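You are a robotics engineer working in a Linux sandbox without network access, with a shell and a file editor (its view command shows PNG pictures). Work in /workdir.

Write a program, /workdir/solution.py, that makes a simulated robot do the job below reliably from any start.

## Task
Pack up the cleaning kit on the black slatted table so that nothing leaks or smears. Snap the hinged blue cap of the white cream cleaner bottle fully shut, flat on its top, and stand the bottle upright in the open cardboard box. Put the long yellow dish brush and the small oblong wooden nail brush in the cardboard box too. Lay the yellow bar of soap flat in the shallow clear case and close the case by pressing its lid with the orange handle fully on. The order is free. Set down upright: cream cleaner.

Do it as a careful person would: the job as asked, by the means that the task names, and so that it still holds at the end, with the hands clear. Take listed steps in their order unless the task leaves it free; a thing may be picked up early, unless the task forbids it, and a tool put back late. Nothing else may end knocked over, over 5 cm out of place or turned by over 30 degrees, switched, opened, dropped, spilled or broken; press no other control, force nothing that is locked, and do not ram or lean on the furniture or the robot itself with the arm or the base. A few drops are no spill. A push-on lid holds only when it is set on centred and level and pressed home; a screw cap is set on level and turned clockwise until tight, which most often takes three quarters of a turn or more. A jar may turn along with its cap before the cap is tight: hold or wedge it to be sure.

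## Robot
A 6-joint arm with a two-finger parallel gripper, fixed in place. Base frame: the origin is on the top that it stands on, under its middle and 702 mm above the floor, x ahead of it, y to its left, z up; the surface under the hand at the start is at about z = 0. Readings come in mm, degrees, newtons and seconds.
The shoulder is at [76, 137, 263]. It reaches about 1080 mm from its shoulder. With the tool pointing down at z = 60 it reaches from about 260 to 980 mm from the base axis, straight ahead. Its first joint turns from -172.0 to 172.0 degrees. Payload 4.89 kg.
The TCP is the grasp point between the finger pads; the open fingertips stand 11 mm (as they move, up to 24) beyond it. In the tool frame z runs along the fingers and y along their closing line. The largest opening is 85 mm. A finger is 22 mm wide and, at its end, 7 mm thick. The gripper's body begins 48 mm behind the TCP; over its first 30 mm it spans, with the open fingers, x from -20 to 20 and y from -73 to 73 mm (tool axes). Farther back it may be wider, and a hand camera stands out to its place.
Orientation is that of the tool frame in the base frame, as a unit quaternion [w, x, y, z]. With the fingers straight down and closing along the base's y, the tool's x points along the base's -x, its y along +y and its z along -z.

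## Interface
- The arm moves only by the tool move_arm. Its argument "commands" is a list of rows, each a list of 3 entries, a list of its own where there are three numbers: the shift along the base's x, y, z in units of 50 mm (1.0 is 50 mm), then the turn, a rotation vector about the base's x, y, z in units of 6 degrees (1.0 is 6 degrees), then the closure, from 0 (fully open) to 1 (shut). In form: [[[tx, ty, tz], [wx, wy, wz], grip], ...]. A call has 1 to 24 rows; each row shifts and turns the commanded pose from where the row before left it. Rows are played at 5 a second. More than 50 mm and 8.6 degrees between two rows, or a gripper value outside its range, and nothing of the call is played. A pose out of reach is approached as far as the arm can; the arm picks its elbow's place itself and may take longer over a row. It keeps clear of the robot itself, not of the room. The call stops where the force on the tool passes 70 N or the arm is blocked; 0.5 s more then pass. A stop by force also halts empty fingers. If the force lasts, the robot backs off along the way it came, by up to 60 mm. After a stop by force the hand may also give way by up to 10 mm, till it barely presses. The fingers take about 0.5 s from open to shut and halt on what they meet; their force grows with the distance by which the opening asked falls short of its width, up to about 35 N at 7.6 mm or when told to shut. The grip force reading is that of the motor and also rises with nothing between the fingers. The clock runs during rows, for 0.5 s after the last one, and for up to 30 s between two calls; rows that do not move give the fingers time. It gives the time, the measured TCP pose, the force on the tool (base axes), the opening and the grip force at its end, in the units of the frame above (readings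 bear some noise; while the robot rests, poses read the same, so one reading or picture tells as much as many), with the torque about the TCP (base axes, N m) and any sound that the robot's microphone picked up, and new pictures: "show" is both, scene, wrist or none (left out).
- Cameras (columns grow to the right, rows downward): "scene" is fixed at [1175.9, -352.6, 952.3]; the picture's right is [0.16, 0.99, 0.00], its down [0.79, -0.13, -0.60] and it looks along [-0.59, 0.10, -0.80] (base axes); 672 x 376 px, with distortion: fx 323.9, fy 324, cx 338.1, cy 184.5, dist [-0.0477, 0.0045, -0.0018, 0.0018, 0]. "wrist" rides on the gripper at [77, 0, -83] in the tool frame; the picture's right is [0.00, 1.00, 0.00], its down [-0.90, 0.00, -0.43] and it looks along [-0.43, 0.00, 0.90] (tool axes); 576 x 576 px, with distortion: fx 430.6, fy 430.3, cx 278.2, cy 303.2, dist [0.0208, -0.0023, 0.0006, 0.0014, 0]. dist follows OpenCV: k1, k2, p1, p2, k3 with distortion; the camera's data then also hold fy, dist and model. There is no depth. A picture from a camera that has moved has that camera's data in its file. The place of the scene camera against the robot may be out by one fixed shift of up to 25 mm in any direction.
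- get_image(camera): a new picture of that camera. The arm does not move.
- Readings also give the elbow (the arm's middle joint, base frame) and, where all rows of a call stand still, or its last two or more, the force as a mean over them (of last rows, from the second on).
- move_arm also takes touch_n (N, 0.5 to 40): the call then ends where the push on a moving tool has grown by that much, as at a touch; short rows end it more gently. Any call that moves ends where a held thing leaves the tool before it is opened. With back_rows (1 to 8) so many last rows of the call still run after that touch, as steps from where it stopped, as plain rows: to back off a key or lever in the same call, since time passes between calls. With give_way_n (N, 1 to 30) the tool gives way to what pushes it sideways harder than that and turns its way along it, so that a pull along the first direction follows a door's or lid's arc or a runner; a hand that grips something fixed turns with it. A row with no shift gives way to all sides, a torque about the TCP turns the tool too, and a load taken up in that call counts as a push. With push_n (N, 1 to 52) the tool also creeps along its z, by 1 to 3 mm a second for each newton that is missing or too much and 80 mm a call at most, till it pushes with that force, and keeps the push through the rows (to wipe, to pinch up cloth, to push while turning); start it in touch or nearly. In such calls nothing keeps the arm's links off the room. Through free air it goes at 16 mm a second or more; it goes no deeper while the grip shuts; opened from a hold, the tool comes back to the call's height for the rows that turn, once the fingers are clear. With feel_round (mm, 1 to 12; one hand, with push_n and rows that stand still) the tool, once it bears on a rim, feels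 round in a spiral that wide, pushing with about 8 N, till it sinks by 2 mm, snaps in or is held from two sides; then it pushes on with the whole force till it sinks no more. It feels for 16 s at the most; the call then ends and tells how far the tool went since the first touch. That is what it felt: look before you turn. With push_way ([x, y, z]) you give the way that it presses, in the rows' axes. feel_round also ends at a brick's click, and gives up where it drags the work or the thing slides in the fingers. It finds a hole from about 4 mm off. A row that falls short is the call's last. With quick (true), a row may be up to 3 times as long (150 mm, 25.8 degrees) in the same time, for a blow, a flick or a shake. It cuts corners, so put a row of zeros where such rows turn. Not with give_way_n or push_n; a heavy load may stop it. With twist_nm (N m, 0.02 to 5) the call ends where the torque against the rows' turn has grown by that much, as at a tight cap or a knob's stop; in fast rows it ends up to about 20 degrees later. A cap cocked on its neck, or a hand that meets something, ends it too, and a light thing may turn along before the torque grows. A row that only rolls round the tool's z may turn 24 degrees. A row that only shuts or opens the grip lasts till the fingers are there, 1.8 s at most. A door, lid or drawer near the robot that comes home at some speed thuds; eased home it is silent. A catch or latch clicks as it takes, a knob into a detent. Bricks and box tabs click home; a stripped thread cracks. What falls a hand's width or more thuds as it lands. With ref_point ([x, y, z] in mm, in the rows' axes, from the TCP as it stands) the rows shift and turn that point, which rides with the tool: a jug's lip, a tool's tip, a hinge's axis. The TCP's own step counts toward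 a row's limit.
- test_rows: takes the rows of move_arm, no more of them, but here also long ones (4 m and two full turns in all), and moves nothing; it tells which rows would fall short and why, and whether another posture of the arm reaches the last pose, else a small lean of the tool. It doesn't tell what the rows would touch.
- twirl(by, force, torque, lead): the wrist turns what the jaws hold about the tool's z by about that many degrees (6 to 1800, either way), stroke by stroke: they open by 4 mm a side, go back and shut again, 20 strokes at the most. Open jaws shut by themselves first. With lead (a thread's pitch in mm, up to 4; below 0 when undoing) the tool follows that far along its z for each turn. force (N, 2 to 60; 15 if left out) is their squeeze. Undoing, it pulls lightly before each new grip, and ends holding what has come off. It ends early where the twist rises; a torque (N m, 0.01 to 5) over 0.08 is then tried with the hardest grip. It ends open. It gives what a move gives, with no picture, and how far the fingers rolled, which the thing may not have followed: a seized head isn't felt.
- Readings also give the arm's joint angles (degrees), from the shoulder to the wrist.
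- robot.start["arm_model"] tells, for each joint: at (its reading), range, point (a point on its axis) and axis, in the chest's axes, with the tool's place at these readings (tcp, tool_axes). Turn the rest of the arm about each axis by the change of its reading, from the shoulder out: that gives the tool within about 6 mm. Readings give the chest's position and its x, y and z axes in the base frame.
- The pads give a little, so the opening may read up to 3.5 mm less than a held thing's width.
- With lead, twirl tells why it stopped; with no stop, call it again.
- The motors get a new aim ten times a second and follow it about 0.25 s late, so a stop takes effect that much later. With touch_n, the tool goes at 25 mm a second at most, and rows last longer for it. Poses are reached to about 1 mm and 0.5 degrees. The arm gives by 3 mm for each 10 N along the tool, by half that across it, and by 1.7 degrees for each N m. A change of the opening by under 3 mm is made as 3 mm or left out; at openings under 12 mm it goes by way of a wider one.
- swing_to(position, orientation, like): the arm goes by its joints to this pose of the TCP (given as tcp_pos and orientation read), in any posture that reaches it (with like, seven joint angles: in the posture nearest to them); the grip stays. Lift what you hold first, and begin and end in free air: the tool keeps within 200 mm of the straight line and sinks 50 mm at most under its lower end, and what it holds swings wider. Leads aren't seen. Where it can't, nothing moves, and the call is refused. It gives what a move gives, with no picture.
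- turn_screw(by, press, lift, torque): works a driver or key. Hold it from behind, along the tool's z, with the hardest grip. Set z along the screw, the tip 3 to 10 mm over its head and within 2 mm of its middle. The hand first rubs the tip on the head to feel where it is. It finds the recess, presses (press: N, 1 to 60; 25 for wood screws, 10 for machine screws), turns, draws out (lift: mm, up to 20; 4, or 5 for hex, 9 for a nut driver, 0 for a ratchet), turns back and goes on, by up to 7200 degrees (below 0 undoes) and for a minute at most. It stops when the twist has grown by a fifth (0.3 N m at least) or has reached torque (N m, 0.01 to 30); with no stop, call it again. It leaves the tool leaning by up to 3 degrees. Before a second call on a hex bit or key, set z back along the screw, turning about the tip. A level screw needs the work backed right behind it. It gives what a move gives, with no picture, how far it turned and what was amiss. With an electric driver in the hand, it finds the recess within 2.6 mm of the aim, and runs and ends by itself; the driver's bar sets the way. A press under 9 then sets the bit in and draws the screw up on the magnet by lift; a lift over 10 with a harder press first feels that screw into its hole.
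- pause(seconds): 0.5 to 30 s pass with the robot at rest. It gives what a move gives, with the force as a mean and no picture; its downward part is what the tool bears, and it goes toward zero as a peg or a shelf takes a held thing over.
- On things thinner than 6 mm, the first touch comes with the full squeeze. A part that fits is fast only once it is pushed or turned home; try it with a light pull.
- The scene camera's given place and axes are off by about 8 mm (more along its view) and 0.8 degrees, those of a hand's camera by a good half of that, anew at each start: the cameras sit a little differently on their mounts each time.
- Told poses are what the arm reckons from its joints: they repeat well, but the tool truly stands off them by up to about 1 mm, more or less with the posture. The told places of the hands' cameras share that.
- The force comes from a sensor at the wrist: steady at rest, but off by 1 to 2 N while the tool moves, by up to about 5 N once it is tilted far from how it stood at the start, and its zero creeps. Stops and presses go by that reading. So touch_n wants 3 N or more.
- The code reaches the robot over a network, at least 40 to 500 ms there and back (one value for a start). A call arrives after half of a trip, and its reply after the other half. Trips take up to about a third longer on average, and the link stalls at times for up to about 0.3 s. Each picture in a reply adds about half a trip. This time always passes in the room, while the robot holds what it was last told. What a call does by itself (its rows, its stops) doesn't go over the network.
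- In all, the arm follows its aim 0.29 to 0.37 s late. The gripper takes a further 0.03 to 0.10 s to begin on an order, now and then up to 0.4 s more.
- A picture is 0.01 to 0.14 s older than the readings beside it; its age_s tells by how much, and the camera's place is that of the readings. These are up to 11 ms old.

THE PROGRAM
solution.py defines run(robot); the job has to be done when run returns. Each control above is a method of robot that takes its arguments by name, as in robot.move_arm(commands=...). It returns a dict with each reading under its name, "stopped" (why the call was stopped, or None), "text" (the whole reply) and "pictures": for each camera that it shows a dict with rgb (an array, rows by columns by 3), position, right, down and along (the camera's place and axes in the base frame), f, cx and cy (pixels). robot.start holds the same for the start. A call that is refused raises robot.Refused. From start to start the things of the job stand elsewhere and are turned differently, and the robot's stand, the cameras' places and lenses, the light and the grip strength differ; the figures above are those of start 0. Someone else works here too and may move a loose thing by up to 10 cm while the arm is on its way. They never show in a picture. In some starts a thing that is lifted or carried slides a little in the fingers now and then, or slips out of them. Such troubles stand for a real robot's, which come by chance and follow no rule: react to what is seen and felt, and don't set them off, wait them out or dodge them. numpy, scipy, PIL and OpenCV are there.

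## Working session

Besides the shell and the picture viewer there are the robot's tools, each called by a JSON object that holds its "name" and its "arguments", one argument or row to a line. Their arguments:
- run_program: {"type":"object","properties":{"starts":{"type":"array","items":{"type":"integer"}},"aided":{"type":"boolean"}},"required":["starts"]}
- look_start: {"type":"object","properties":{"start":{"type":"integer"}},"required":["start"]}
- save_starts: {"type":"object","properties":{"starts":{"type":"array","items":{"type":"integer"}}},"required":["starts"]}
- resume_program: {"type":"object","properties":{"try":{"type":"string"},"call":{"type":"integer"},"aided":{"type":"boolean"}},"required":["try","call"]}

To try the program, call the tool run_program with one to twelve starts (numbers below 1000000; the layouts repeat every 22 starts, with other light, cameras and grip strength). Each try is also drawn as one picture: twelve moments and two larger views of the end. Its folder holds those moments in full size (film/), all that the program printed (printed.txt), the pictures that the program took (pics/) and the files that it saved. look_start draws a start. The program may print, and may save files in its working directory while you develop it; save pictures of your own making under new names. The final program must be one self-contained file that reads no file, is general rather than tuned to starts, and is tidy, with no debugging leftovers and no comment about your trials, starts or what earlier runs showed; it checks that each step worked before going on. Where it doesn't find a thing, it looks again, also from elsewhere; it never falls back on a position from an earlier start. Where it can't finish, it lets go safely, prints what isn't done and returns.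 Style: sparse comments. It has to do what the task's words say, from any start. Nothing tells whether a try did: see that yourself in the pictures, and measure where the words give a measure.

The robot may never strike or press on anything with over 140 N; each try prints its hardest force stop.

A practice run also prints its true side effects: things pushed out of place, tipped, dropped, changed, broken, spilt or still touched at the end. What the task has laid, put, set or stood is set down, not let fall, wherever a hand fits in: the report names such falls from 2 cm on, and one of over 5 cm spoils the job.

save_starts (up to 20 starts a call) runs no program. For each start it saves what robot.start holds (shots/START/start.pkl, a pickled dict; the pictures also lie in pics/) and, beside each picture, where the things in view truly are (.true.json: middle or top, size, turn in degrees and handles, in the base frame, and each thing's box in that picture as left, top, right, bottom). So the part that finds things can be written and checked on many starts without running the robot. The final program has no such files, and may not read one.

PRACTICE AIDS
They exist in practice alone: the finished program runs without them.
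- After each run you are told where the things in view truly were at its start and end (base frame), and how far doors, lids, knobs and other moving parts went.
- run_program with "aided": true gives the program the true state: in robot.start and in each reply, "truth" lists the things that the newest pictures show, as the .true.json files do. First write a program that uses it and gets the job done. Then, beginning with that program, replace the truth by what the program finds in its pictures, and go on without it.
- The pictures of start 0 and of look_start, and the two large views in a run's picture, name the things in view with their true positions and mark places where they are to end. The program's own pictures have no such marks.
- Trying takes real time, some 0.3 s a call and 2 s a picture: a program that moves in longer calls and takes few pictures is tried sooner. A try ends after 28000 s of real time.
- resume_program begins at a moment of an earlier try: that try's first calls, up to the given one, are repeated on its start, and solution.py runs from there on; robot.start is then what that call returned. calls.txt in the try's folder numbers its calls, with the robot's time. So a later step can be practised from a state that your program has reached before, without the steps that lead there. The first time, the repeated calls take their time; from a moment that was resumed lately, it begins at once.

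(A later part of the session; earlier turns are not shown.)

{"name": "run_program", "arguments": {
  "starts": [103,104,105,106,107,108,109,110,111,112,113]
}}

```text
start 103: the program ran to its end; ended at 444 s after 184 calls; force stops 0; side effects: none; picture: runs/035_start103/film.png
truly, at the start (base frame, mm): cream cleaner flip lid middle [441.0, 42.0, 224.0], turned to 110.0 degrees (shut 0.0, open 150.0); cream cleaner middle [436.0, 12.0, 103.0], turned -9.0 degrees; carton top [758.0, 20.0, 6.0], turned -44.0 degrees; dish brush middle [225.0, -250.0, 20.0], turned 176.0 degrees; dispatch carton middle [758.0, 16.0, 65.0], turned -44.0 degrees; nail brush middle [336.0, -418.0, 17.0], turned -78.0 degrees; bar of soap middle [390.0, -136.0, 15.0], turned 157.0 degrees; clear case top [688.0, -301.0, 4.0], turned 126.0 degrees; clear case middle [688.0, -301.0, 17.0], turned 126.0 degrees
truly, at the end (base frame, mm): cream cleaner flip lid middle [689.0, 36.0, 216.0], turned to -0.0 degrees (shut 0.0, open 150.0); cream cleaner middle [690.0, 36.0, 109.0], turned -18.0 degrees; carton top [758.0, 20.0, 6.0], turned -44.0 degrees; dish brush middle [774.0, 54.0, 26.0], turned 143.0 degrees; dispatch carton middle [758.0, 16.0, 65.0], turned -44.0 degrees; nail brush middle [799.0, -51.0, 23.0], turned -22.0 degrees; bar of soap middle [688.0, -302.0, 19.0], turned 156.0 degrees; clear case top [688.0, -301.0, 4.0], turned 126.0 degrees; clear case middle [688.0, -301.0, 17.0], turned 126.0 degrees
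truly, parts that move: cream cleaner flip lid turns from 0 (shut) to 150 (open) degrees: 110 at the start, -0 to 110 on the way, -0 at the end; case handle turns from 0 (shut) to 180 (open) degrees: -0 at the start, -0 to 0.8 on the way, 0.5 at the end
The cleaning kit is packed.

start 104: the program ran to its end; ended at 460 s after 190 calls; force stops 0; side effects: none; picture: runs/035_start104/film.png
truly, at the start (base frame, mm): cream cleaner flip lid middle [510.0, -103.0, 224.0], turned to 110.0 degrees (shut 0.0, open 150.0); cream cleaner middle [520.0, -132.0, 103.0], turned 18.0 degrees; dish brush middle [408.0, -416.0, 20.0], turned -62.0 degrees; dispatch carton middle [773.0, 32.0, 65.0], turned 129.0 degrees; nail brush middle [292.0, -496.0, 17.0], turned -144.0 degrees; bar of soap middle [403.0, -247.0, 15.0], turned -45.0 degrees; clear case top [671.0, -297.0, 4.0], turned -56.0 degrees; clear case middle [671.0, -297.0, 17.0], turned -56.0 degrees
truly, at the end (base frame, mm): cream cleaner flip lid middle [698.0, 45.0, 216.0], turned to -0.0 degrees (shut 0.0, open 150.0); cream cleaner middle [698.0, 46.0, 109.0], turned -46.0 degrees; carton top [772.0, 29.0, 6.0], turned 129.0 degrees; dish brush middle [785.0, 52.0, 26.0], turned -38.0 degrees; dispatch carton middle [773.0, 32.0, 65.0], turned 129.0 degrees; nail brush middle [806.0, -46.0, 23.0], turned 152.0 degrees; bar of soap middle [671.0, -298.0, 19.0], turned -26.0 degrees; clear case top [671.0, -297.0, 4.0], turned -57.0 degrees; clear case middle [671.0, -297.0, 17.0], turned -57.0 degrees; shoe brush sleeve middle [533.0, 213.0, 12.0]
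truly, parts that move: cream cleaner flip lid turns from 0 (shut) to 150 (open) degrees: 110 at the start, 0 to 110 on the way, -0 at the end; case handle turns from 0 (shut) to 180 (open) degrees: -0 at the start, -0 to 0.5 on the way, 0.4 at the end
The cleaning kit is packed.

start 105: the program ran to its end; ended at 529 s after 202 calls; force stops 0; side effects: none; picture: runs/035_start105/film.png
truly, at the start (base frame, mm): cream cleaner flip lid middle [713.0, 114.0, 224.0], turned to 110.0 degrees (shut 0.0, open 150.0); cream cleaner middle [688.0, 133.0, 103.0], turned -126.0 degrees; carton top [839.0, -39.0, 6.0], turned -54.0 degrees; dish brush middle [291.0, -266.0, 20.0], turned 17.0 degrees; dispatch carton middle [838.0, -43.0, 65.0], turned -54.0 degrees; nail brush middle [436.0, -370.0, 17.0], turned 164.0 degrees; bar of soap middle [547.0, -185.0, 15.0], turned 111.0 degrees; clear case top [743.0, -318.0, 4.0], turned -45.0 degrees; clear case middle [743.0, -318.0, 17.0], turned -45.0 degrees
truly, at the end (base frame, mm): cream cleaner flip lid middle [777.0, -38.0, 216.0], turned to -0.0 degrees (shut 0.0, open 150.0); cream cleaner middle [777.0, -38.0, 109.0], turned 122.0 degrees; carton top [839.0, -39.0, 6.0], turned -54.0 degrees; dish brush middle [853.0, -18.0, 26.0], turned -41.0 degrees; dispatch carton middle [838.0, -42.0, 65.0], turned -54.0 degrees; nail brush middle [866.0, -117.0, 23.0], turned 149.0 degrees; bar of soap middle [742.0, -318.0, 19.0], turned 105.0 degrees; clear case top [743.0, -319.0, 4.0], turned -45.0 degrees; clear case middle [743.0, -319.0, 17.0], turned -45.0 degrees; clear case lid middle [741.0, -320.0, 35.0], turned -45.0 degrees; case handle middle [730.0, -332.0, 43.0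], turned to 0.5 degrees (shut 0.0, open 180.0)
truly, parts that move: cream cleaner flip lid turns from 0 (shut) to 150 (open) degrees: 110 at the start, -0 to 110 on the way, -0 at the end; case handle turns from 0 (shut) to 180 (open) degrees: -0 at the start, -0 to 0.8 on the way, 0.5 at the end
Setback in packing the nail brush: the fingers met something at the nail brush
The cleaning kit is packed.

start 106: the program ran to its end; ended at 490 s after 178 calls; force stops 0; side effects: none; picture: runs/035_start106/film.png
truly, at the start (base frame, mm): cream cleaner flip lid middle [546.0, 49.0, 224.0], turned to 110.0 degrees (shut 0.0, open 150.0); cream cleaner middle [576.0, 46.0, 103.0], turned 84.0 degrees; carton top [806.0, -85.0, 6.0], turned -45.0 degrees; dish brush middle [184.0, -246.0, 20.0], turned -133.0 degrees; dispatch carton middle [806.0, -88.0, 65.0], turned -45.0 degrees; nail brush middle [279.0, -320.0, 17.0], turned -101.0 degrees; bar of soap middle [411.0, -221.0, 15.0], turned 63.0 degrees; clear case top [672.0, -318.0, 4.0], turned -45.0 degrees; clear case middle [672.0, -318.0, 17.0], turned -45.0 degrees
truly, at the end (base frame, mm): cream cleaner flip lid middle [746.0, -93.0, 216.0], turned to -0.0 degrees (shut 0.0, open 150.0); cream cleaner middle [745.0, -93.0, 109.0], turned 126.0 degrees; carton top [806.0, -84.0, 6.0], turned -45.0 degrees; dish brush middle [827.0, -62.0, 26.0], turned 142.0 degrees; dispatch carton middle [806.0, -88.0, 65.0], turned -45.0 degrees; nail brush middle [844.0, -155.0, 23.0], turned -22.0 degrees; bar of soap middle [669.0, -318.0, 19.0], turned 105.0 degrees; clear case top [672.0, -318.0, 4.0], turned -45.0 degrees; clear case middle [672.0, -318.0, 17.0], turned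 -45.0 degrees; clear case lid middle [670.0, -320.0, 35.0], turned -45.0 degrees; case handle middle [660.0, -331.0, 43.0], turned to 0.4 degrees (shut 0.0, open 180.0); utensil crock middle [1047.0, -240.0, 80.0], turned -45.0 degrees
truly, parts that move: cream cleaner flip lid turns from 0 (shut) to 150 (open) degrees: 110 at the start, -0 to 110 on the way, -0 at the end; case handle turns from 0 (shut) to 180 (open) degrees: -0 at the start, -0 to 0.7 on the way, 0.4 at the end
The cleaning kit is packed.

start 107: the program ran to its end; ended at 483 s after 196 calls; force stops 0; side effects: none; picture: runs/035_start107/film.png
truly, at the start (base frame, mm): cream cleaner flip lid middle [692.0, -4.0, 224.0], turned to 110.0 degrees (shut 0.0, open 150.0); cream cleaner middle [680.0, -32.0, 103.0], turned -22.0 degrees; carton top [948.0, -155.0, 6.0], turned -45.0 degrees; dish brush middle [321.0, -294.0, 20.0], turned 124.0 degrees; dispatch carton middle [947.0, -159.0, 65.0], turned -45.0 degrees; nail brush middle [709.0, -258.0, 17.0], turned -30.0 degrees; bar of soap middle [506.0, -323.0, 15.0], turned 106.0 degrees; clear case top [853.0, -428.0, 4.0], turned 118.0 degrees; clear case middle [853.0, -428.0, 17.0], turned 118.0 degrees; laundry brush middle [505.0, 96.0, 36.0], turned 50.0 degrees; flat brush middle [482.0, -14.0, 13.0], turned 34.0 degrees; flat brush sleeve middle [479.0, -15.0, 8.0]; laundry brush sleeve middle [503.0, 94.0, 16.0]; shoe brush sleeve middle [640.0, 178.0, 12.0]; ladle sleeve middle [475.0, 160.0, 9.0]; sauce ladle sleeve middle [377.0, -25.0, 7.0]
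truly, at the end (base frame, mm): cream cleaner flip lid middle [858.0, -125.0, 216.0], turned to -0.0 degrees (shut 0.0, open 150.0); cream cleaner middle [858.0, -125.0, 109.0], turned -43.0 degrees; carton top [948.0, -155.0, 6.0], turned -45.0 degrees; dish brush middle [958.0, -128.0, 26.0], turned 136.0 degrees; dispatch carton middle [947.0, -159.0, 65.0], turned -45.0 degrees; nail brush middle [982.0, -229.0, 23.0], turned -21.0 degrees; bar of soap middle [854.0, -427.0, 19.0], turned 87.0 degrees; clear case top [853.0, -427.0, 4.0], turned 117.0 degrees; clear case middle [853.0, -427.0, 17.0], turned 117.0 degrees; clear case lid middle [851.0, -428.0, 35.0], turned -63.0 degrees; case handle middle [837.0, -436.0, 43.0], turned to 0.3 degrees (shut 0.0, open 180.0)
truly, parts that move: cream cleaner flip lid turns from 0 (shut) to 150 (open) degrees: 110 at the start, 0 to 110 on the way, -0 at the end; case handle turns from 0 (shut) to 180 (open) degrees: -0 at the start, -0 to 0.7 on the way, 0.3 at the end
The cleaning kit is packed.

start 108: the program ran to its end; ended at 576 s after 203 calls; force stops 0; side effects: none; picture: runs/035_start108/film.png
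truly, at the start (base frame, mm): cream cleaner flip lid middle [449.0, -73.0, 224.0], turned to 110.0 degrees (shut 0.0, open 150.0); cream cleaner middle [425.0, -92.0, 103.0], turned -51.0 degrees; carton top [767.0, 9.0, 6.0], turned 151.0 degrees; dish brush middle [279.0, -339.0, 20.0], turned -24.0 degrees; dispatch carton middle [766.0, 12.0, 65.0], turned 151.0 degrees; nail brush middle [472.0, -382.0, 17.0], turned 144.0 degrees; bar of soap middle [368.0, -212.0, 15.0], turned -45.0 degrees; clear case top [620.0, -295.0, 4.0], turned -49.0 degrees; clear case middle [620.0, -295.0, 17.0], turned -49.0 degrees
truly, at the end (base frame, mm): cream cleaner flip lid middle [723.0, -21.0, 216.0], turned to -0.0 degrees (shut 0.0, open 150.0); cream cleaner middle [723.0, -20.0, 109.0], turned -24.0 degrees; carton top [766.0, 9.0, 6.0], turned 151.0 degrees; dish brush middle [768.0, 34.0, 26.0], turned -16.0 degrees; dispatch carton middle [766.0, 12.0, 65.0], turned 151.0 degrees; nail brush middle [819.0, -62.0, 23.0], turned 106.0 degrees; bar of soap middle [622.0, -293.0, 19.0], turned -19.0 degrees; clear case top [622.0, -294.0, 4.0], turned -49.0 degrees; clear case middle [622.0, -294.0, 17.0], turned -49.0 degrees; clear case lid middle [620.0, -295.0, 35.0], turned -49.0 degrees; case handle middle [608.0, -306.0, 43.0], turned to 0.3 degrees (shut 0.0, open 180.0)
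truly, parts that move: cream cleaner flip lid turns from 0 (shut) to 150 (open) degrees: 110 at the start, -0 to 110 on the way, -0 at the end; case handle turns from 0 (shut) to 180 (open) degrees: -0 at the start, -0 to 0.4 on the way, 0.3 at the end
Setback in packing the nail brush: the nail brush is not where it was
The cleaning kit is packed.

start 109: the program ran to its end; ended at 459 s after 179 calls; force stops 0; side effects: none; picture: runs/035_start109/film.png
truly, at the start (base frame, mm): cream cleaner flip lid middle [576.0, -10.0, 224.0], turned to 110.0 degrees (shut 0.0, open 150.0); cream cleaner middle [586.0, 19.0, 103.0], turned 161.0 degrees; carton top [821.0, -99.0, 6.0], turned -40.0 degrees; dish brush middle [220.0, -357.0, 20.0], turned 142.0 degrees; dispatch carton middle [821.0, -103.0, 65.0], turned -40.0 degrees; nail brush middle [455.0, -208.0, 17.0], turned -35.0 degrees; bar of soap middle [352.0, -293.0, 15.0], turned 106.0 degrees; clear case top [706.0, -380.0, 4.0], turned 133.0 degrees; clear case middle [706.0, -380.0, 17.0], turned 133.0 degrees
truly, at the end (base frame, mm): cream cleaner flip lid middle [751.0, -88.0, 216.0], turned to -0.0 degrees (shut 0.0, open 150.0); cream cleaner middle [751.0, -89.0, 109.0], turned 149.0 degrees; carton top [821.0, -99.0, 6.0], turned -40.0 degrees; dish brush middle [844.0, -71.0, 26.0], turned 142.0 degrees; dispatch carton middle [821.0, -103.0, 65.0], turned -40.0 degrees; nail brush middle [865.0, -168.0, 23.0], turned -17.0 degrees; bar of soap middle [705.0, -381.0, 19.0], turned 103.0 degrees; clear case top [706.0, -380.0, 4.0], turned 133.0 degrees; clear case middle [706.0, -380.0, 17.0], turned 133.0 degrees; clear case lid middle [704.0, -382.0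, 35.0], turned -47.0 degrees; case handle middle [693.0, -393.0, 43.0], turned to 0.4 degrees (shut 0.0, open 180.0); utensil crock middle [1082.0, -275.0, 80.0], turned -45.0 degrees
truly, parts that move: cream cleaner flip lid turns from 0 (shut) to 150 (open) degrees: 110 at the start, -0 to 110 on the way, -0 at the end; case handle turns from 0 (shut) to 180 (open) degrees: -0 at the start, -0 to 0.7 on the way, 0.4 at the end
The cleaning kit is packed.

start 110: the program ran to its end; ended at 514 s after 200 calls; force stops 0; side effects: none; picture: runs/035_start110/film.png
truly, at the start (base frame, mm): cream cleaner flip lid middle [532.0, 24.0, 224.0], turned to 110.0 degrees (shut 0.0, open 150.0); cream cleaner middle [549.0, 49.0, 103.0], turned 145.0 degrees; carton top [820.0, -50.0, 6.0], turned 125.0 degrees; dish brush middle [187.0, -303.0, 20.0], turned 16.0 degrees; dispatch carton middle [821.0, -47.0, 65.0], turned 125.0 degrees; nail brush middle [522.0, -141.0, 17.0], turned -102.0 degrees; bar of soap middle [438.0, -217.0, 15.0], turned 94.0 degrees; clear case top [652.0, -345.0, 4.0], turned 140.0 degrees; clear case middle [652.0, -345.0, 17.0], turned 140.0 degrees
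truly, at the end (base frame, mm): cream cleaner flip lid middle [832.0, 18.0, 216.0], turned to -0.0 degrees (shut 0.0, open 150.0); cream cleaner middle [831.0, 17.0, 109.0], turned 119.0 degrees; carton top [820.0, -50.0, 6.0], turned 125.0 degrees; dish brush middle [783.0, -54.0, 26.0], turned 112.0 degrees; dispatch carton middle [821.0, -47.0, 65.0], turned 125.0 degrees; nail brush middle [866.0, -80.0, 23.0], turned -31.0 degrees; bar of soap middle [651.0, -344.0, 19.0], turned 110.0 degrees; clear case top [652.0, -345.0, 4.0], turned 140.0 degrees; clear case middle [652.0, -345.0, 17.0], turned 140.0 degrees; utensil crock middle [1047.0, -240.0, 80.0], turned -45.0 degrees
truly, parts that move: cream cleaner flip lid turns from 0 (shut) to 150 (open) degrees: 110 at the start, -0 to 110 on the way, -0 at the end; case handle turns from 0 (shut) to 180 (open) degrees: -0 at the start, -0 to 0.7 on the way, 0.6 at the end
Setback in packing the nail brush: it slipped out of the fingers
Setback in packing the nail brush: the nail brush is not where it was
The cleaning kit is packed.

start 111: the program ran to its end; ended at 445 s after 186 calls; force stops 0; side effects: none; picture: runs/035_start111/film.png
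truly, at the start (base frame, mm): cream cleaner flip lid middle [498.0, -34.0, 224.0], turned to 110.0 degrees (shut 0.0, open 150.0); cream cleaner middle [522.0, -54.0, 103.0], turned 50.0 degrees; carton top [821.0, -11.0, 6.0], turned -50.0 degrees; dish brush middle [257.0, -232.0, 20.0], turned -45.0 degrees; dispatch carton middle [820.0, -14.0, 65.0], turned -50.0 degrees; nail brush middle [534.0, -180.0, 17.0], turned 48.0 degrees; bar of soap middle [366.0, -223.0, 15.0], turned -66.0 degrees; clear case top [709.0, -274.0, 4.0], turned -52.0 degrees; clear case middle [709.0, -274.0, 17.0], turned -52.0 degrees
truly, at the end (base frame, mm): cream cleaner flip lid middle [774.0, -18.0, 216.0], turned to -0.0 degrees (shut 0.0, open 150.0); cream cleaner middle [774.0, -18.0, 109.0], turned -52.0 degrees; carton top [821.0, -11.0, 6.0], turned -50.0 degrees; dish brush middle [830.0, 13.0, 26.0], turned -37.0 degrees; dispatch carton middle [820.0, -14.0, 65.0], turned -50.0 degrees; nail brush middle [845.0, -96.0, 23.0], turned -95.0 degrees; bar of soap middle [709.0, -274.0, 19.0], turned -82.0 degrees; clear case top [709.0, -274.0, 4.0], turned -52.0 degrees; clear case middle [709.0, -274.0, 17.0], turned -52.0 degrees; clear case lid middle [707.0, -276.0, 35.0], turned -52.0 degrees; case handle middle [695.0, -286.0, 43.0], turned to 0.6 degrees (shut 0.0, open 180.0); utensil crock middle [1082.0, -205.0, 80.0], turned -45.0 degrees
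truly, parts that move: cream cleaner flip lid turns from 0 (shut) to 150 (open) degrees: 110 at the start, -0 to 110 on the way, -0 at the end; case handle turns from 0 (shut) to 180 (open) degrees: -0 at the start, -0 to 0.8 on the way, 0.6 at the end
The cleaning kit is packed.

start 112: the program ran to its end; ended at 491 s after 202 calls; force stops 0; side effects: none; picture: runs/035_start112/film.png
truly, at the start (base frame, mm): cream cleaner flip lid middle [494.0, 4.0, 224.0], turned to 110.0 degrees (shut 0.0, open 150.0); cream cleaner middle [473.0, 26.0, 103.0], turned -138.0 degrees; carton top [782.0, -41.0, 6.0], turned 134.0 degrees; dish brush middle [189.0, -276.0, 20.0], turned -82.0 degrees; dispatch carton middle [783.0, -37.0, 65.0], turned 134.0 degrees; nail brush middle [378.0, -526.0, 17.0], turned 47.0 degrees; bar of soap middle [477.0, -266.0, 15.0], turned 131.0 degrees; clear case top [714.0, -324.0, 4.0], turned -29.0 degrees; clear case middle [714.0, -324.0, 17.0], turned -29.0 degrees; laundry brush middle [363.0, 167.0, 36.0], turned 50.0 degrees; flat brush middle [340.0, 57.0, 13.0], turned 34.0 degrees; laundry brush sleeve middle [362.0, 165.0, 16.0]; flat brush sleeve middle [338.0, 55.0, 8.0]; shoe brush sleeve middle [498.0, 249.0, 12.0]
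truly, at the end (base frame, mm): cream cleaner flip lid middle [707.0, -29.0, 216.0], turned to -0.0 degrees (shut 0.0, open 150.0); cream cleaner middle [707.0, -29.0, 109.0], turned 130.0 degrees; carton top [782.0, -41.0, 6.0], turned 134.0 degrees; dish brush middle [792.0, -15.0, 26.0], turned -35.0 degrees; dispatch carton middle [783.0, -37.0, 65.0], turned 134.0 degrees; nail brush middle [813.0, -123.0, 23.0], turned -92.0 degrees; bar of soap middle [715.0, -324.0, 19.0], turned 121.0 degrees; clear case top [715.0, -324.0, 4.0], turned -29.0 degrees; clear case middle [715.0, -324.0, 17.0], turned -29.0 degrees; clear case lid middle [714.0, -326.0, 35.0], turned -29.0 degrees; case handle middle [707.0, -340.0, 43.0], turned to 0.3 degrees (shut 0.0, open 180.0)
truly, parts that move: cream cleaner flip lid turns from 0 (shut) to 150 (open) degrees: 110 at the start, -0 to 110 on the way, -0 at the end; case handle turns from 0 (shut) to 180 (open) degrees: -0 at the start, -0 to 0.5 on the way, 0.3 at the end
Setback in packing the dish brush: the dish brush is not where it was
The cleaning kit is packed.

start 113: the program ran to its end; ended at 459 s after 182 calls; force stops 0; side effects: none; picture: runs/035_start113/film.png
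truly, at the start (base frame, mm): cream cleaner flip lid middle [480.0, -19.0, 224.0], turned to 110.0 degrees (shut 0.0, open 150.0); cream cleaner middle [501.0, 3.0, 103.0], turned 136.0 degrees; dish brush middle [267.0, -276.0, 19.0], turned 153.0 degrees; dispatch carton middle [808.0, -8.0, 65.0], turned 137.0 degrees; nail brush middle [569.0, -138.0, 17.0], turned -176.0 degrees; bar of soap middle [349.0, -184.0, 15.0], turned -72.0 degrees; clear case top [740.0, -329.0, 4.0], turned 167.0 degrees; clear case middle [740.0, -329.0, 17.0], turned 167.0 degrees
truly, at the end (base frame, mm): cream cleaner flip lid middle [757.0, -29.0, 216.0], turned to -0.0 degrees (shut 0.0, open 150.0); cream cleaner middle [757.0, -29.0, 109.0], turned 132.0 degrees; carton top [808.0, -11.0, 6.0], turned 137.0 degrees; dish brush middle [827.0, 9.0, 26.0], turned 149.0 degrees; dispatch carton middle [808.0, -7.0, 65.0], turned 137.0 degrees; nail brush middle [849.0, -81.0, 23.0], turned 159.0 degrees; bar of soap middle [739.0, -328.0, 19.0], turned -43.0 degrees; clear case top [740.0, -329.0, 4.0], turned 167.0 degrees; clear case middle [740.0, -329.0, 17.0], turned 167.0 degrees; clear case lid middle [740.0, -331.0, 35.0], turned -13.0 degrees; case handle middle [737.0, -346.0, 43.0], turned to 0.2 degrees (shut 0.0, open 180.0); utensil crock middle [1082.0, -205.0, 80.0], turned -45.0 degrees
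truly, parts that move: cream cleaner flip lid turns from 0 (shut) to 150 (open) degrees: 110 at the start, -0 to 110 on the way, -0 at the end; case handle turns from 0 (shut) to 180 (open) degrees: -0 at the start, -0 to 0.6 on the way, 0.2 at the end
The cleaning kit is packed.
```

```bash
cd /workdir && md5sum solution.py w/final_candidate3.py && wc -l solution.py && ls runs | tail -15
```

```text
e0d75bc29e7dad1bfdf4f8bc5c9ca3c8  solution.py
e0d75bc29e7dad1bfdf4f8bc5c9ca3c8  w/final_candidate3.py
1689 solution.py
034_start74
034_start80
034_start96
034_start99
035_start103
035_start104
035_start105
035_start106
035_start107
035_start108
035_start109
035_start110
035_start111
035_start112
035_start113
```

View /workdir/runs/035_start103/film.png

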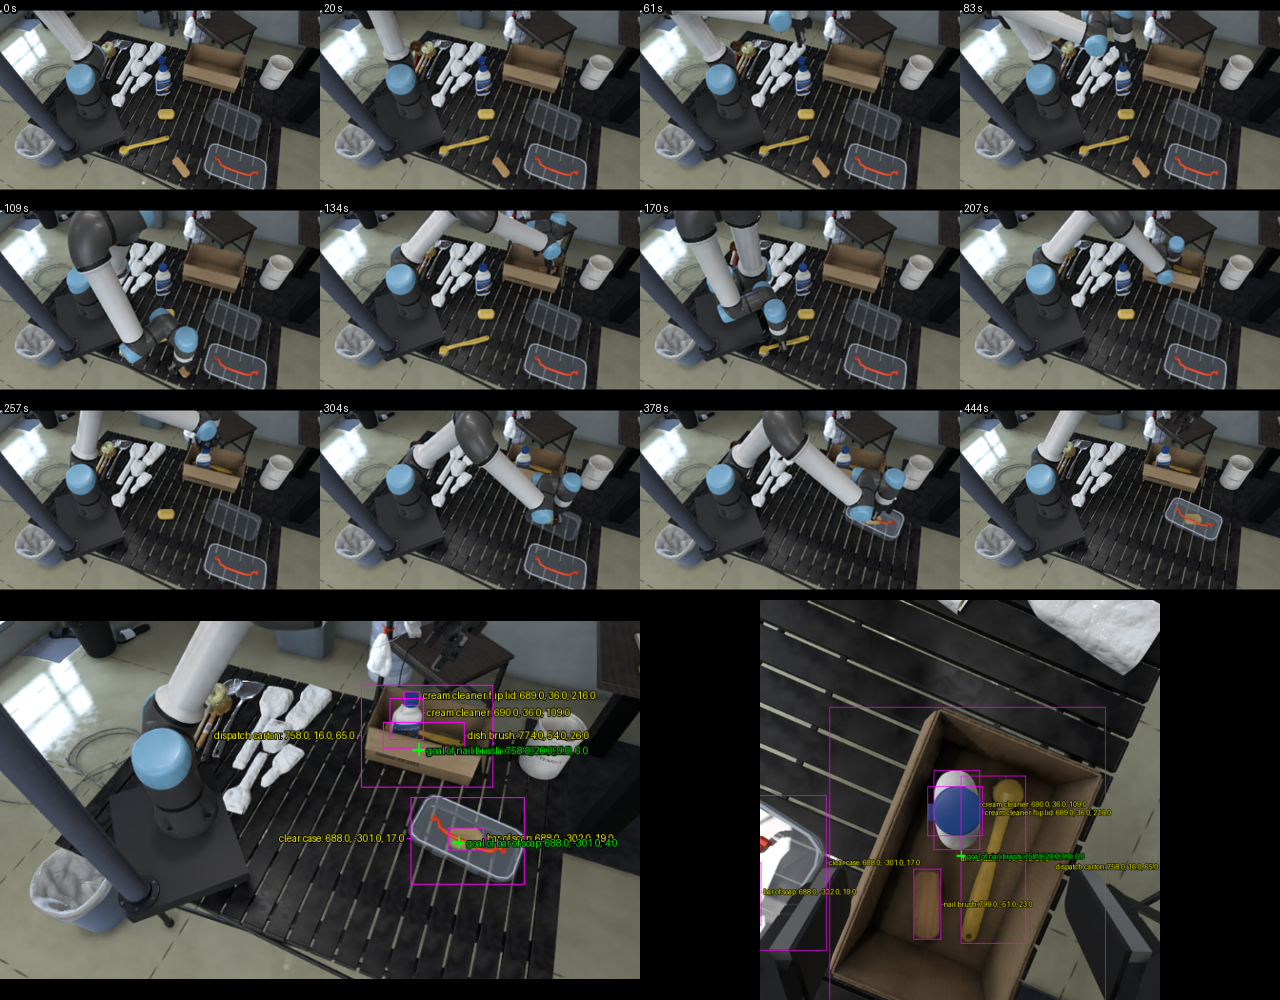

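View /workdir/runs/035_start104/film.png

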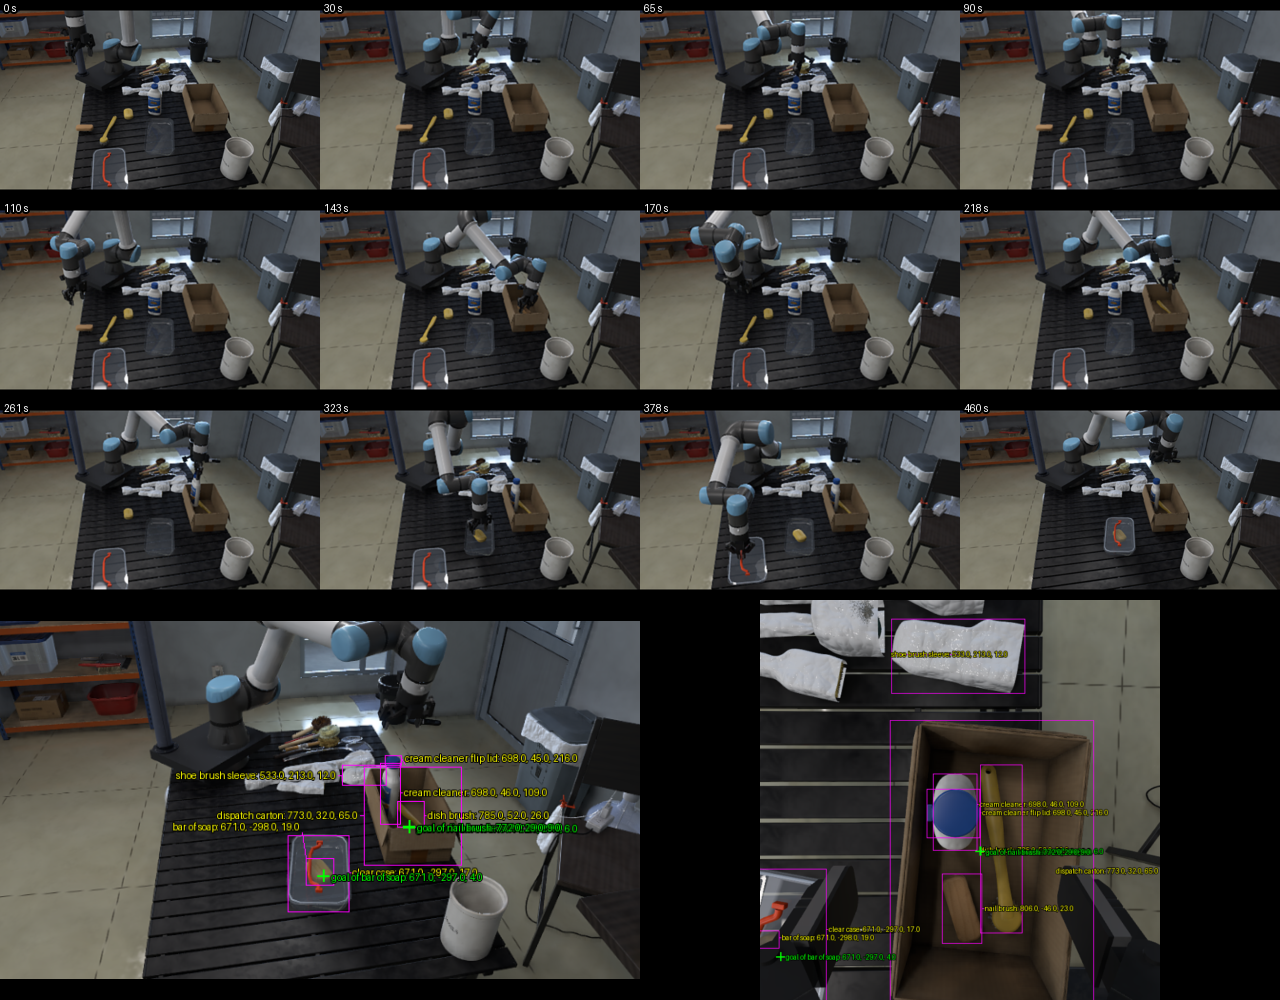

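View /workdir/runs/035_start110/film.png

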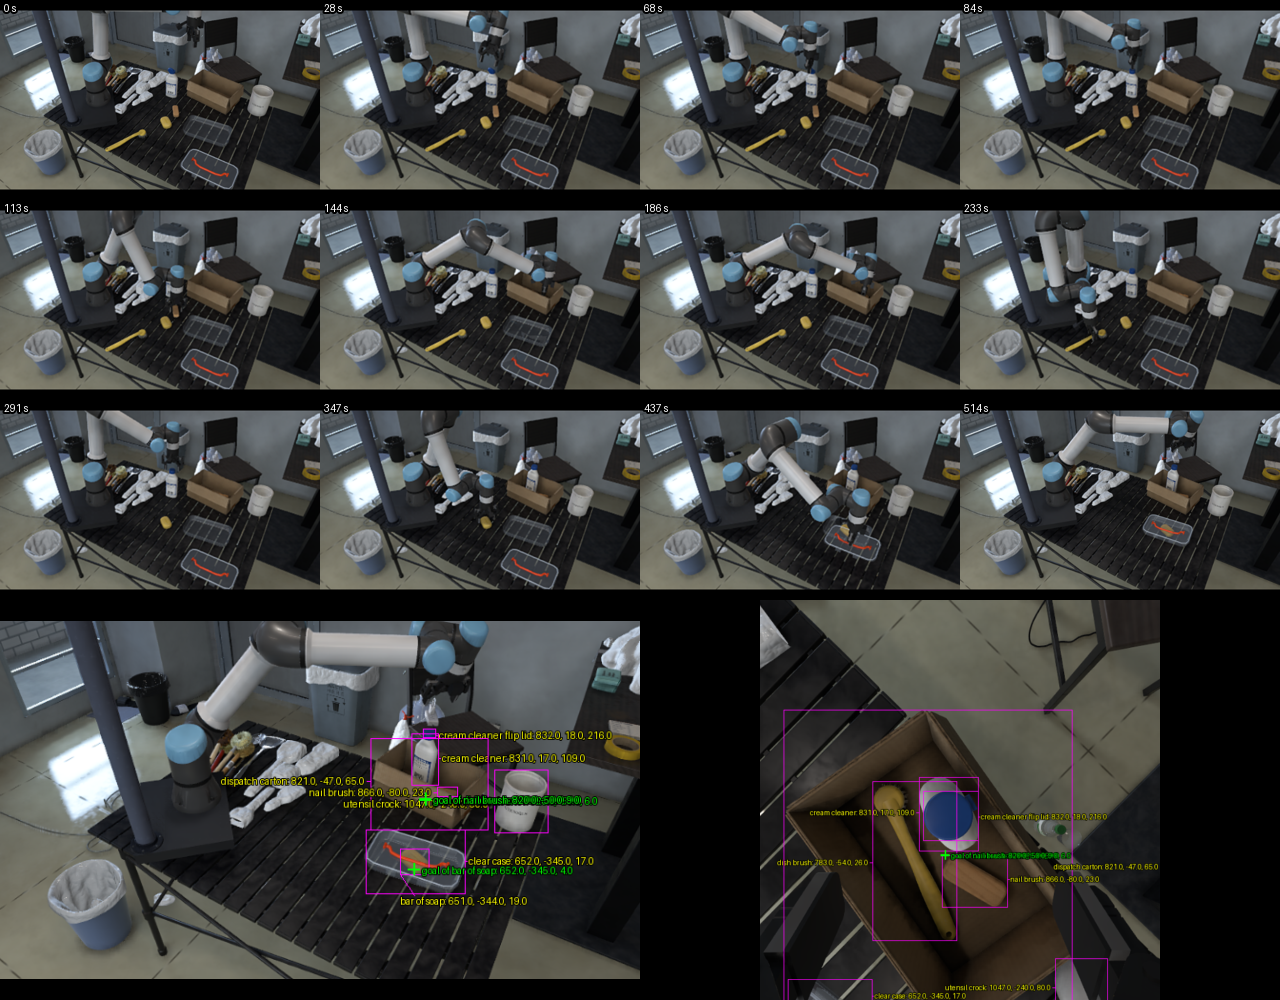

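```bash
cd /workdir && for s in 103 104 110; do echo == $s; ls runs/035_start$s; cat runs/035_start$s/printed.txt | tail -20; done
```

```text
== 103
calls.txt
film
film.png
pics
printed.txt
solution.py
The cleaning kit is packed.
== 104
calls.txt
film
film.png
pics
printed.txt
solution.py
The cleaning kit is packed.
== 110
calls.txt
film
film.png
pics
printed.txt
solution.py
Setback in packing the nail brush: it slipped out of the fingers
Setback in packing the nail brush: the nail brush is not where it was
The cleaning kit is packed.
```

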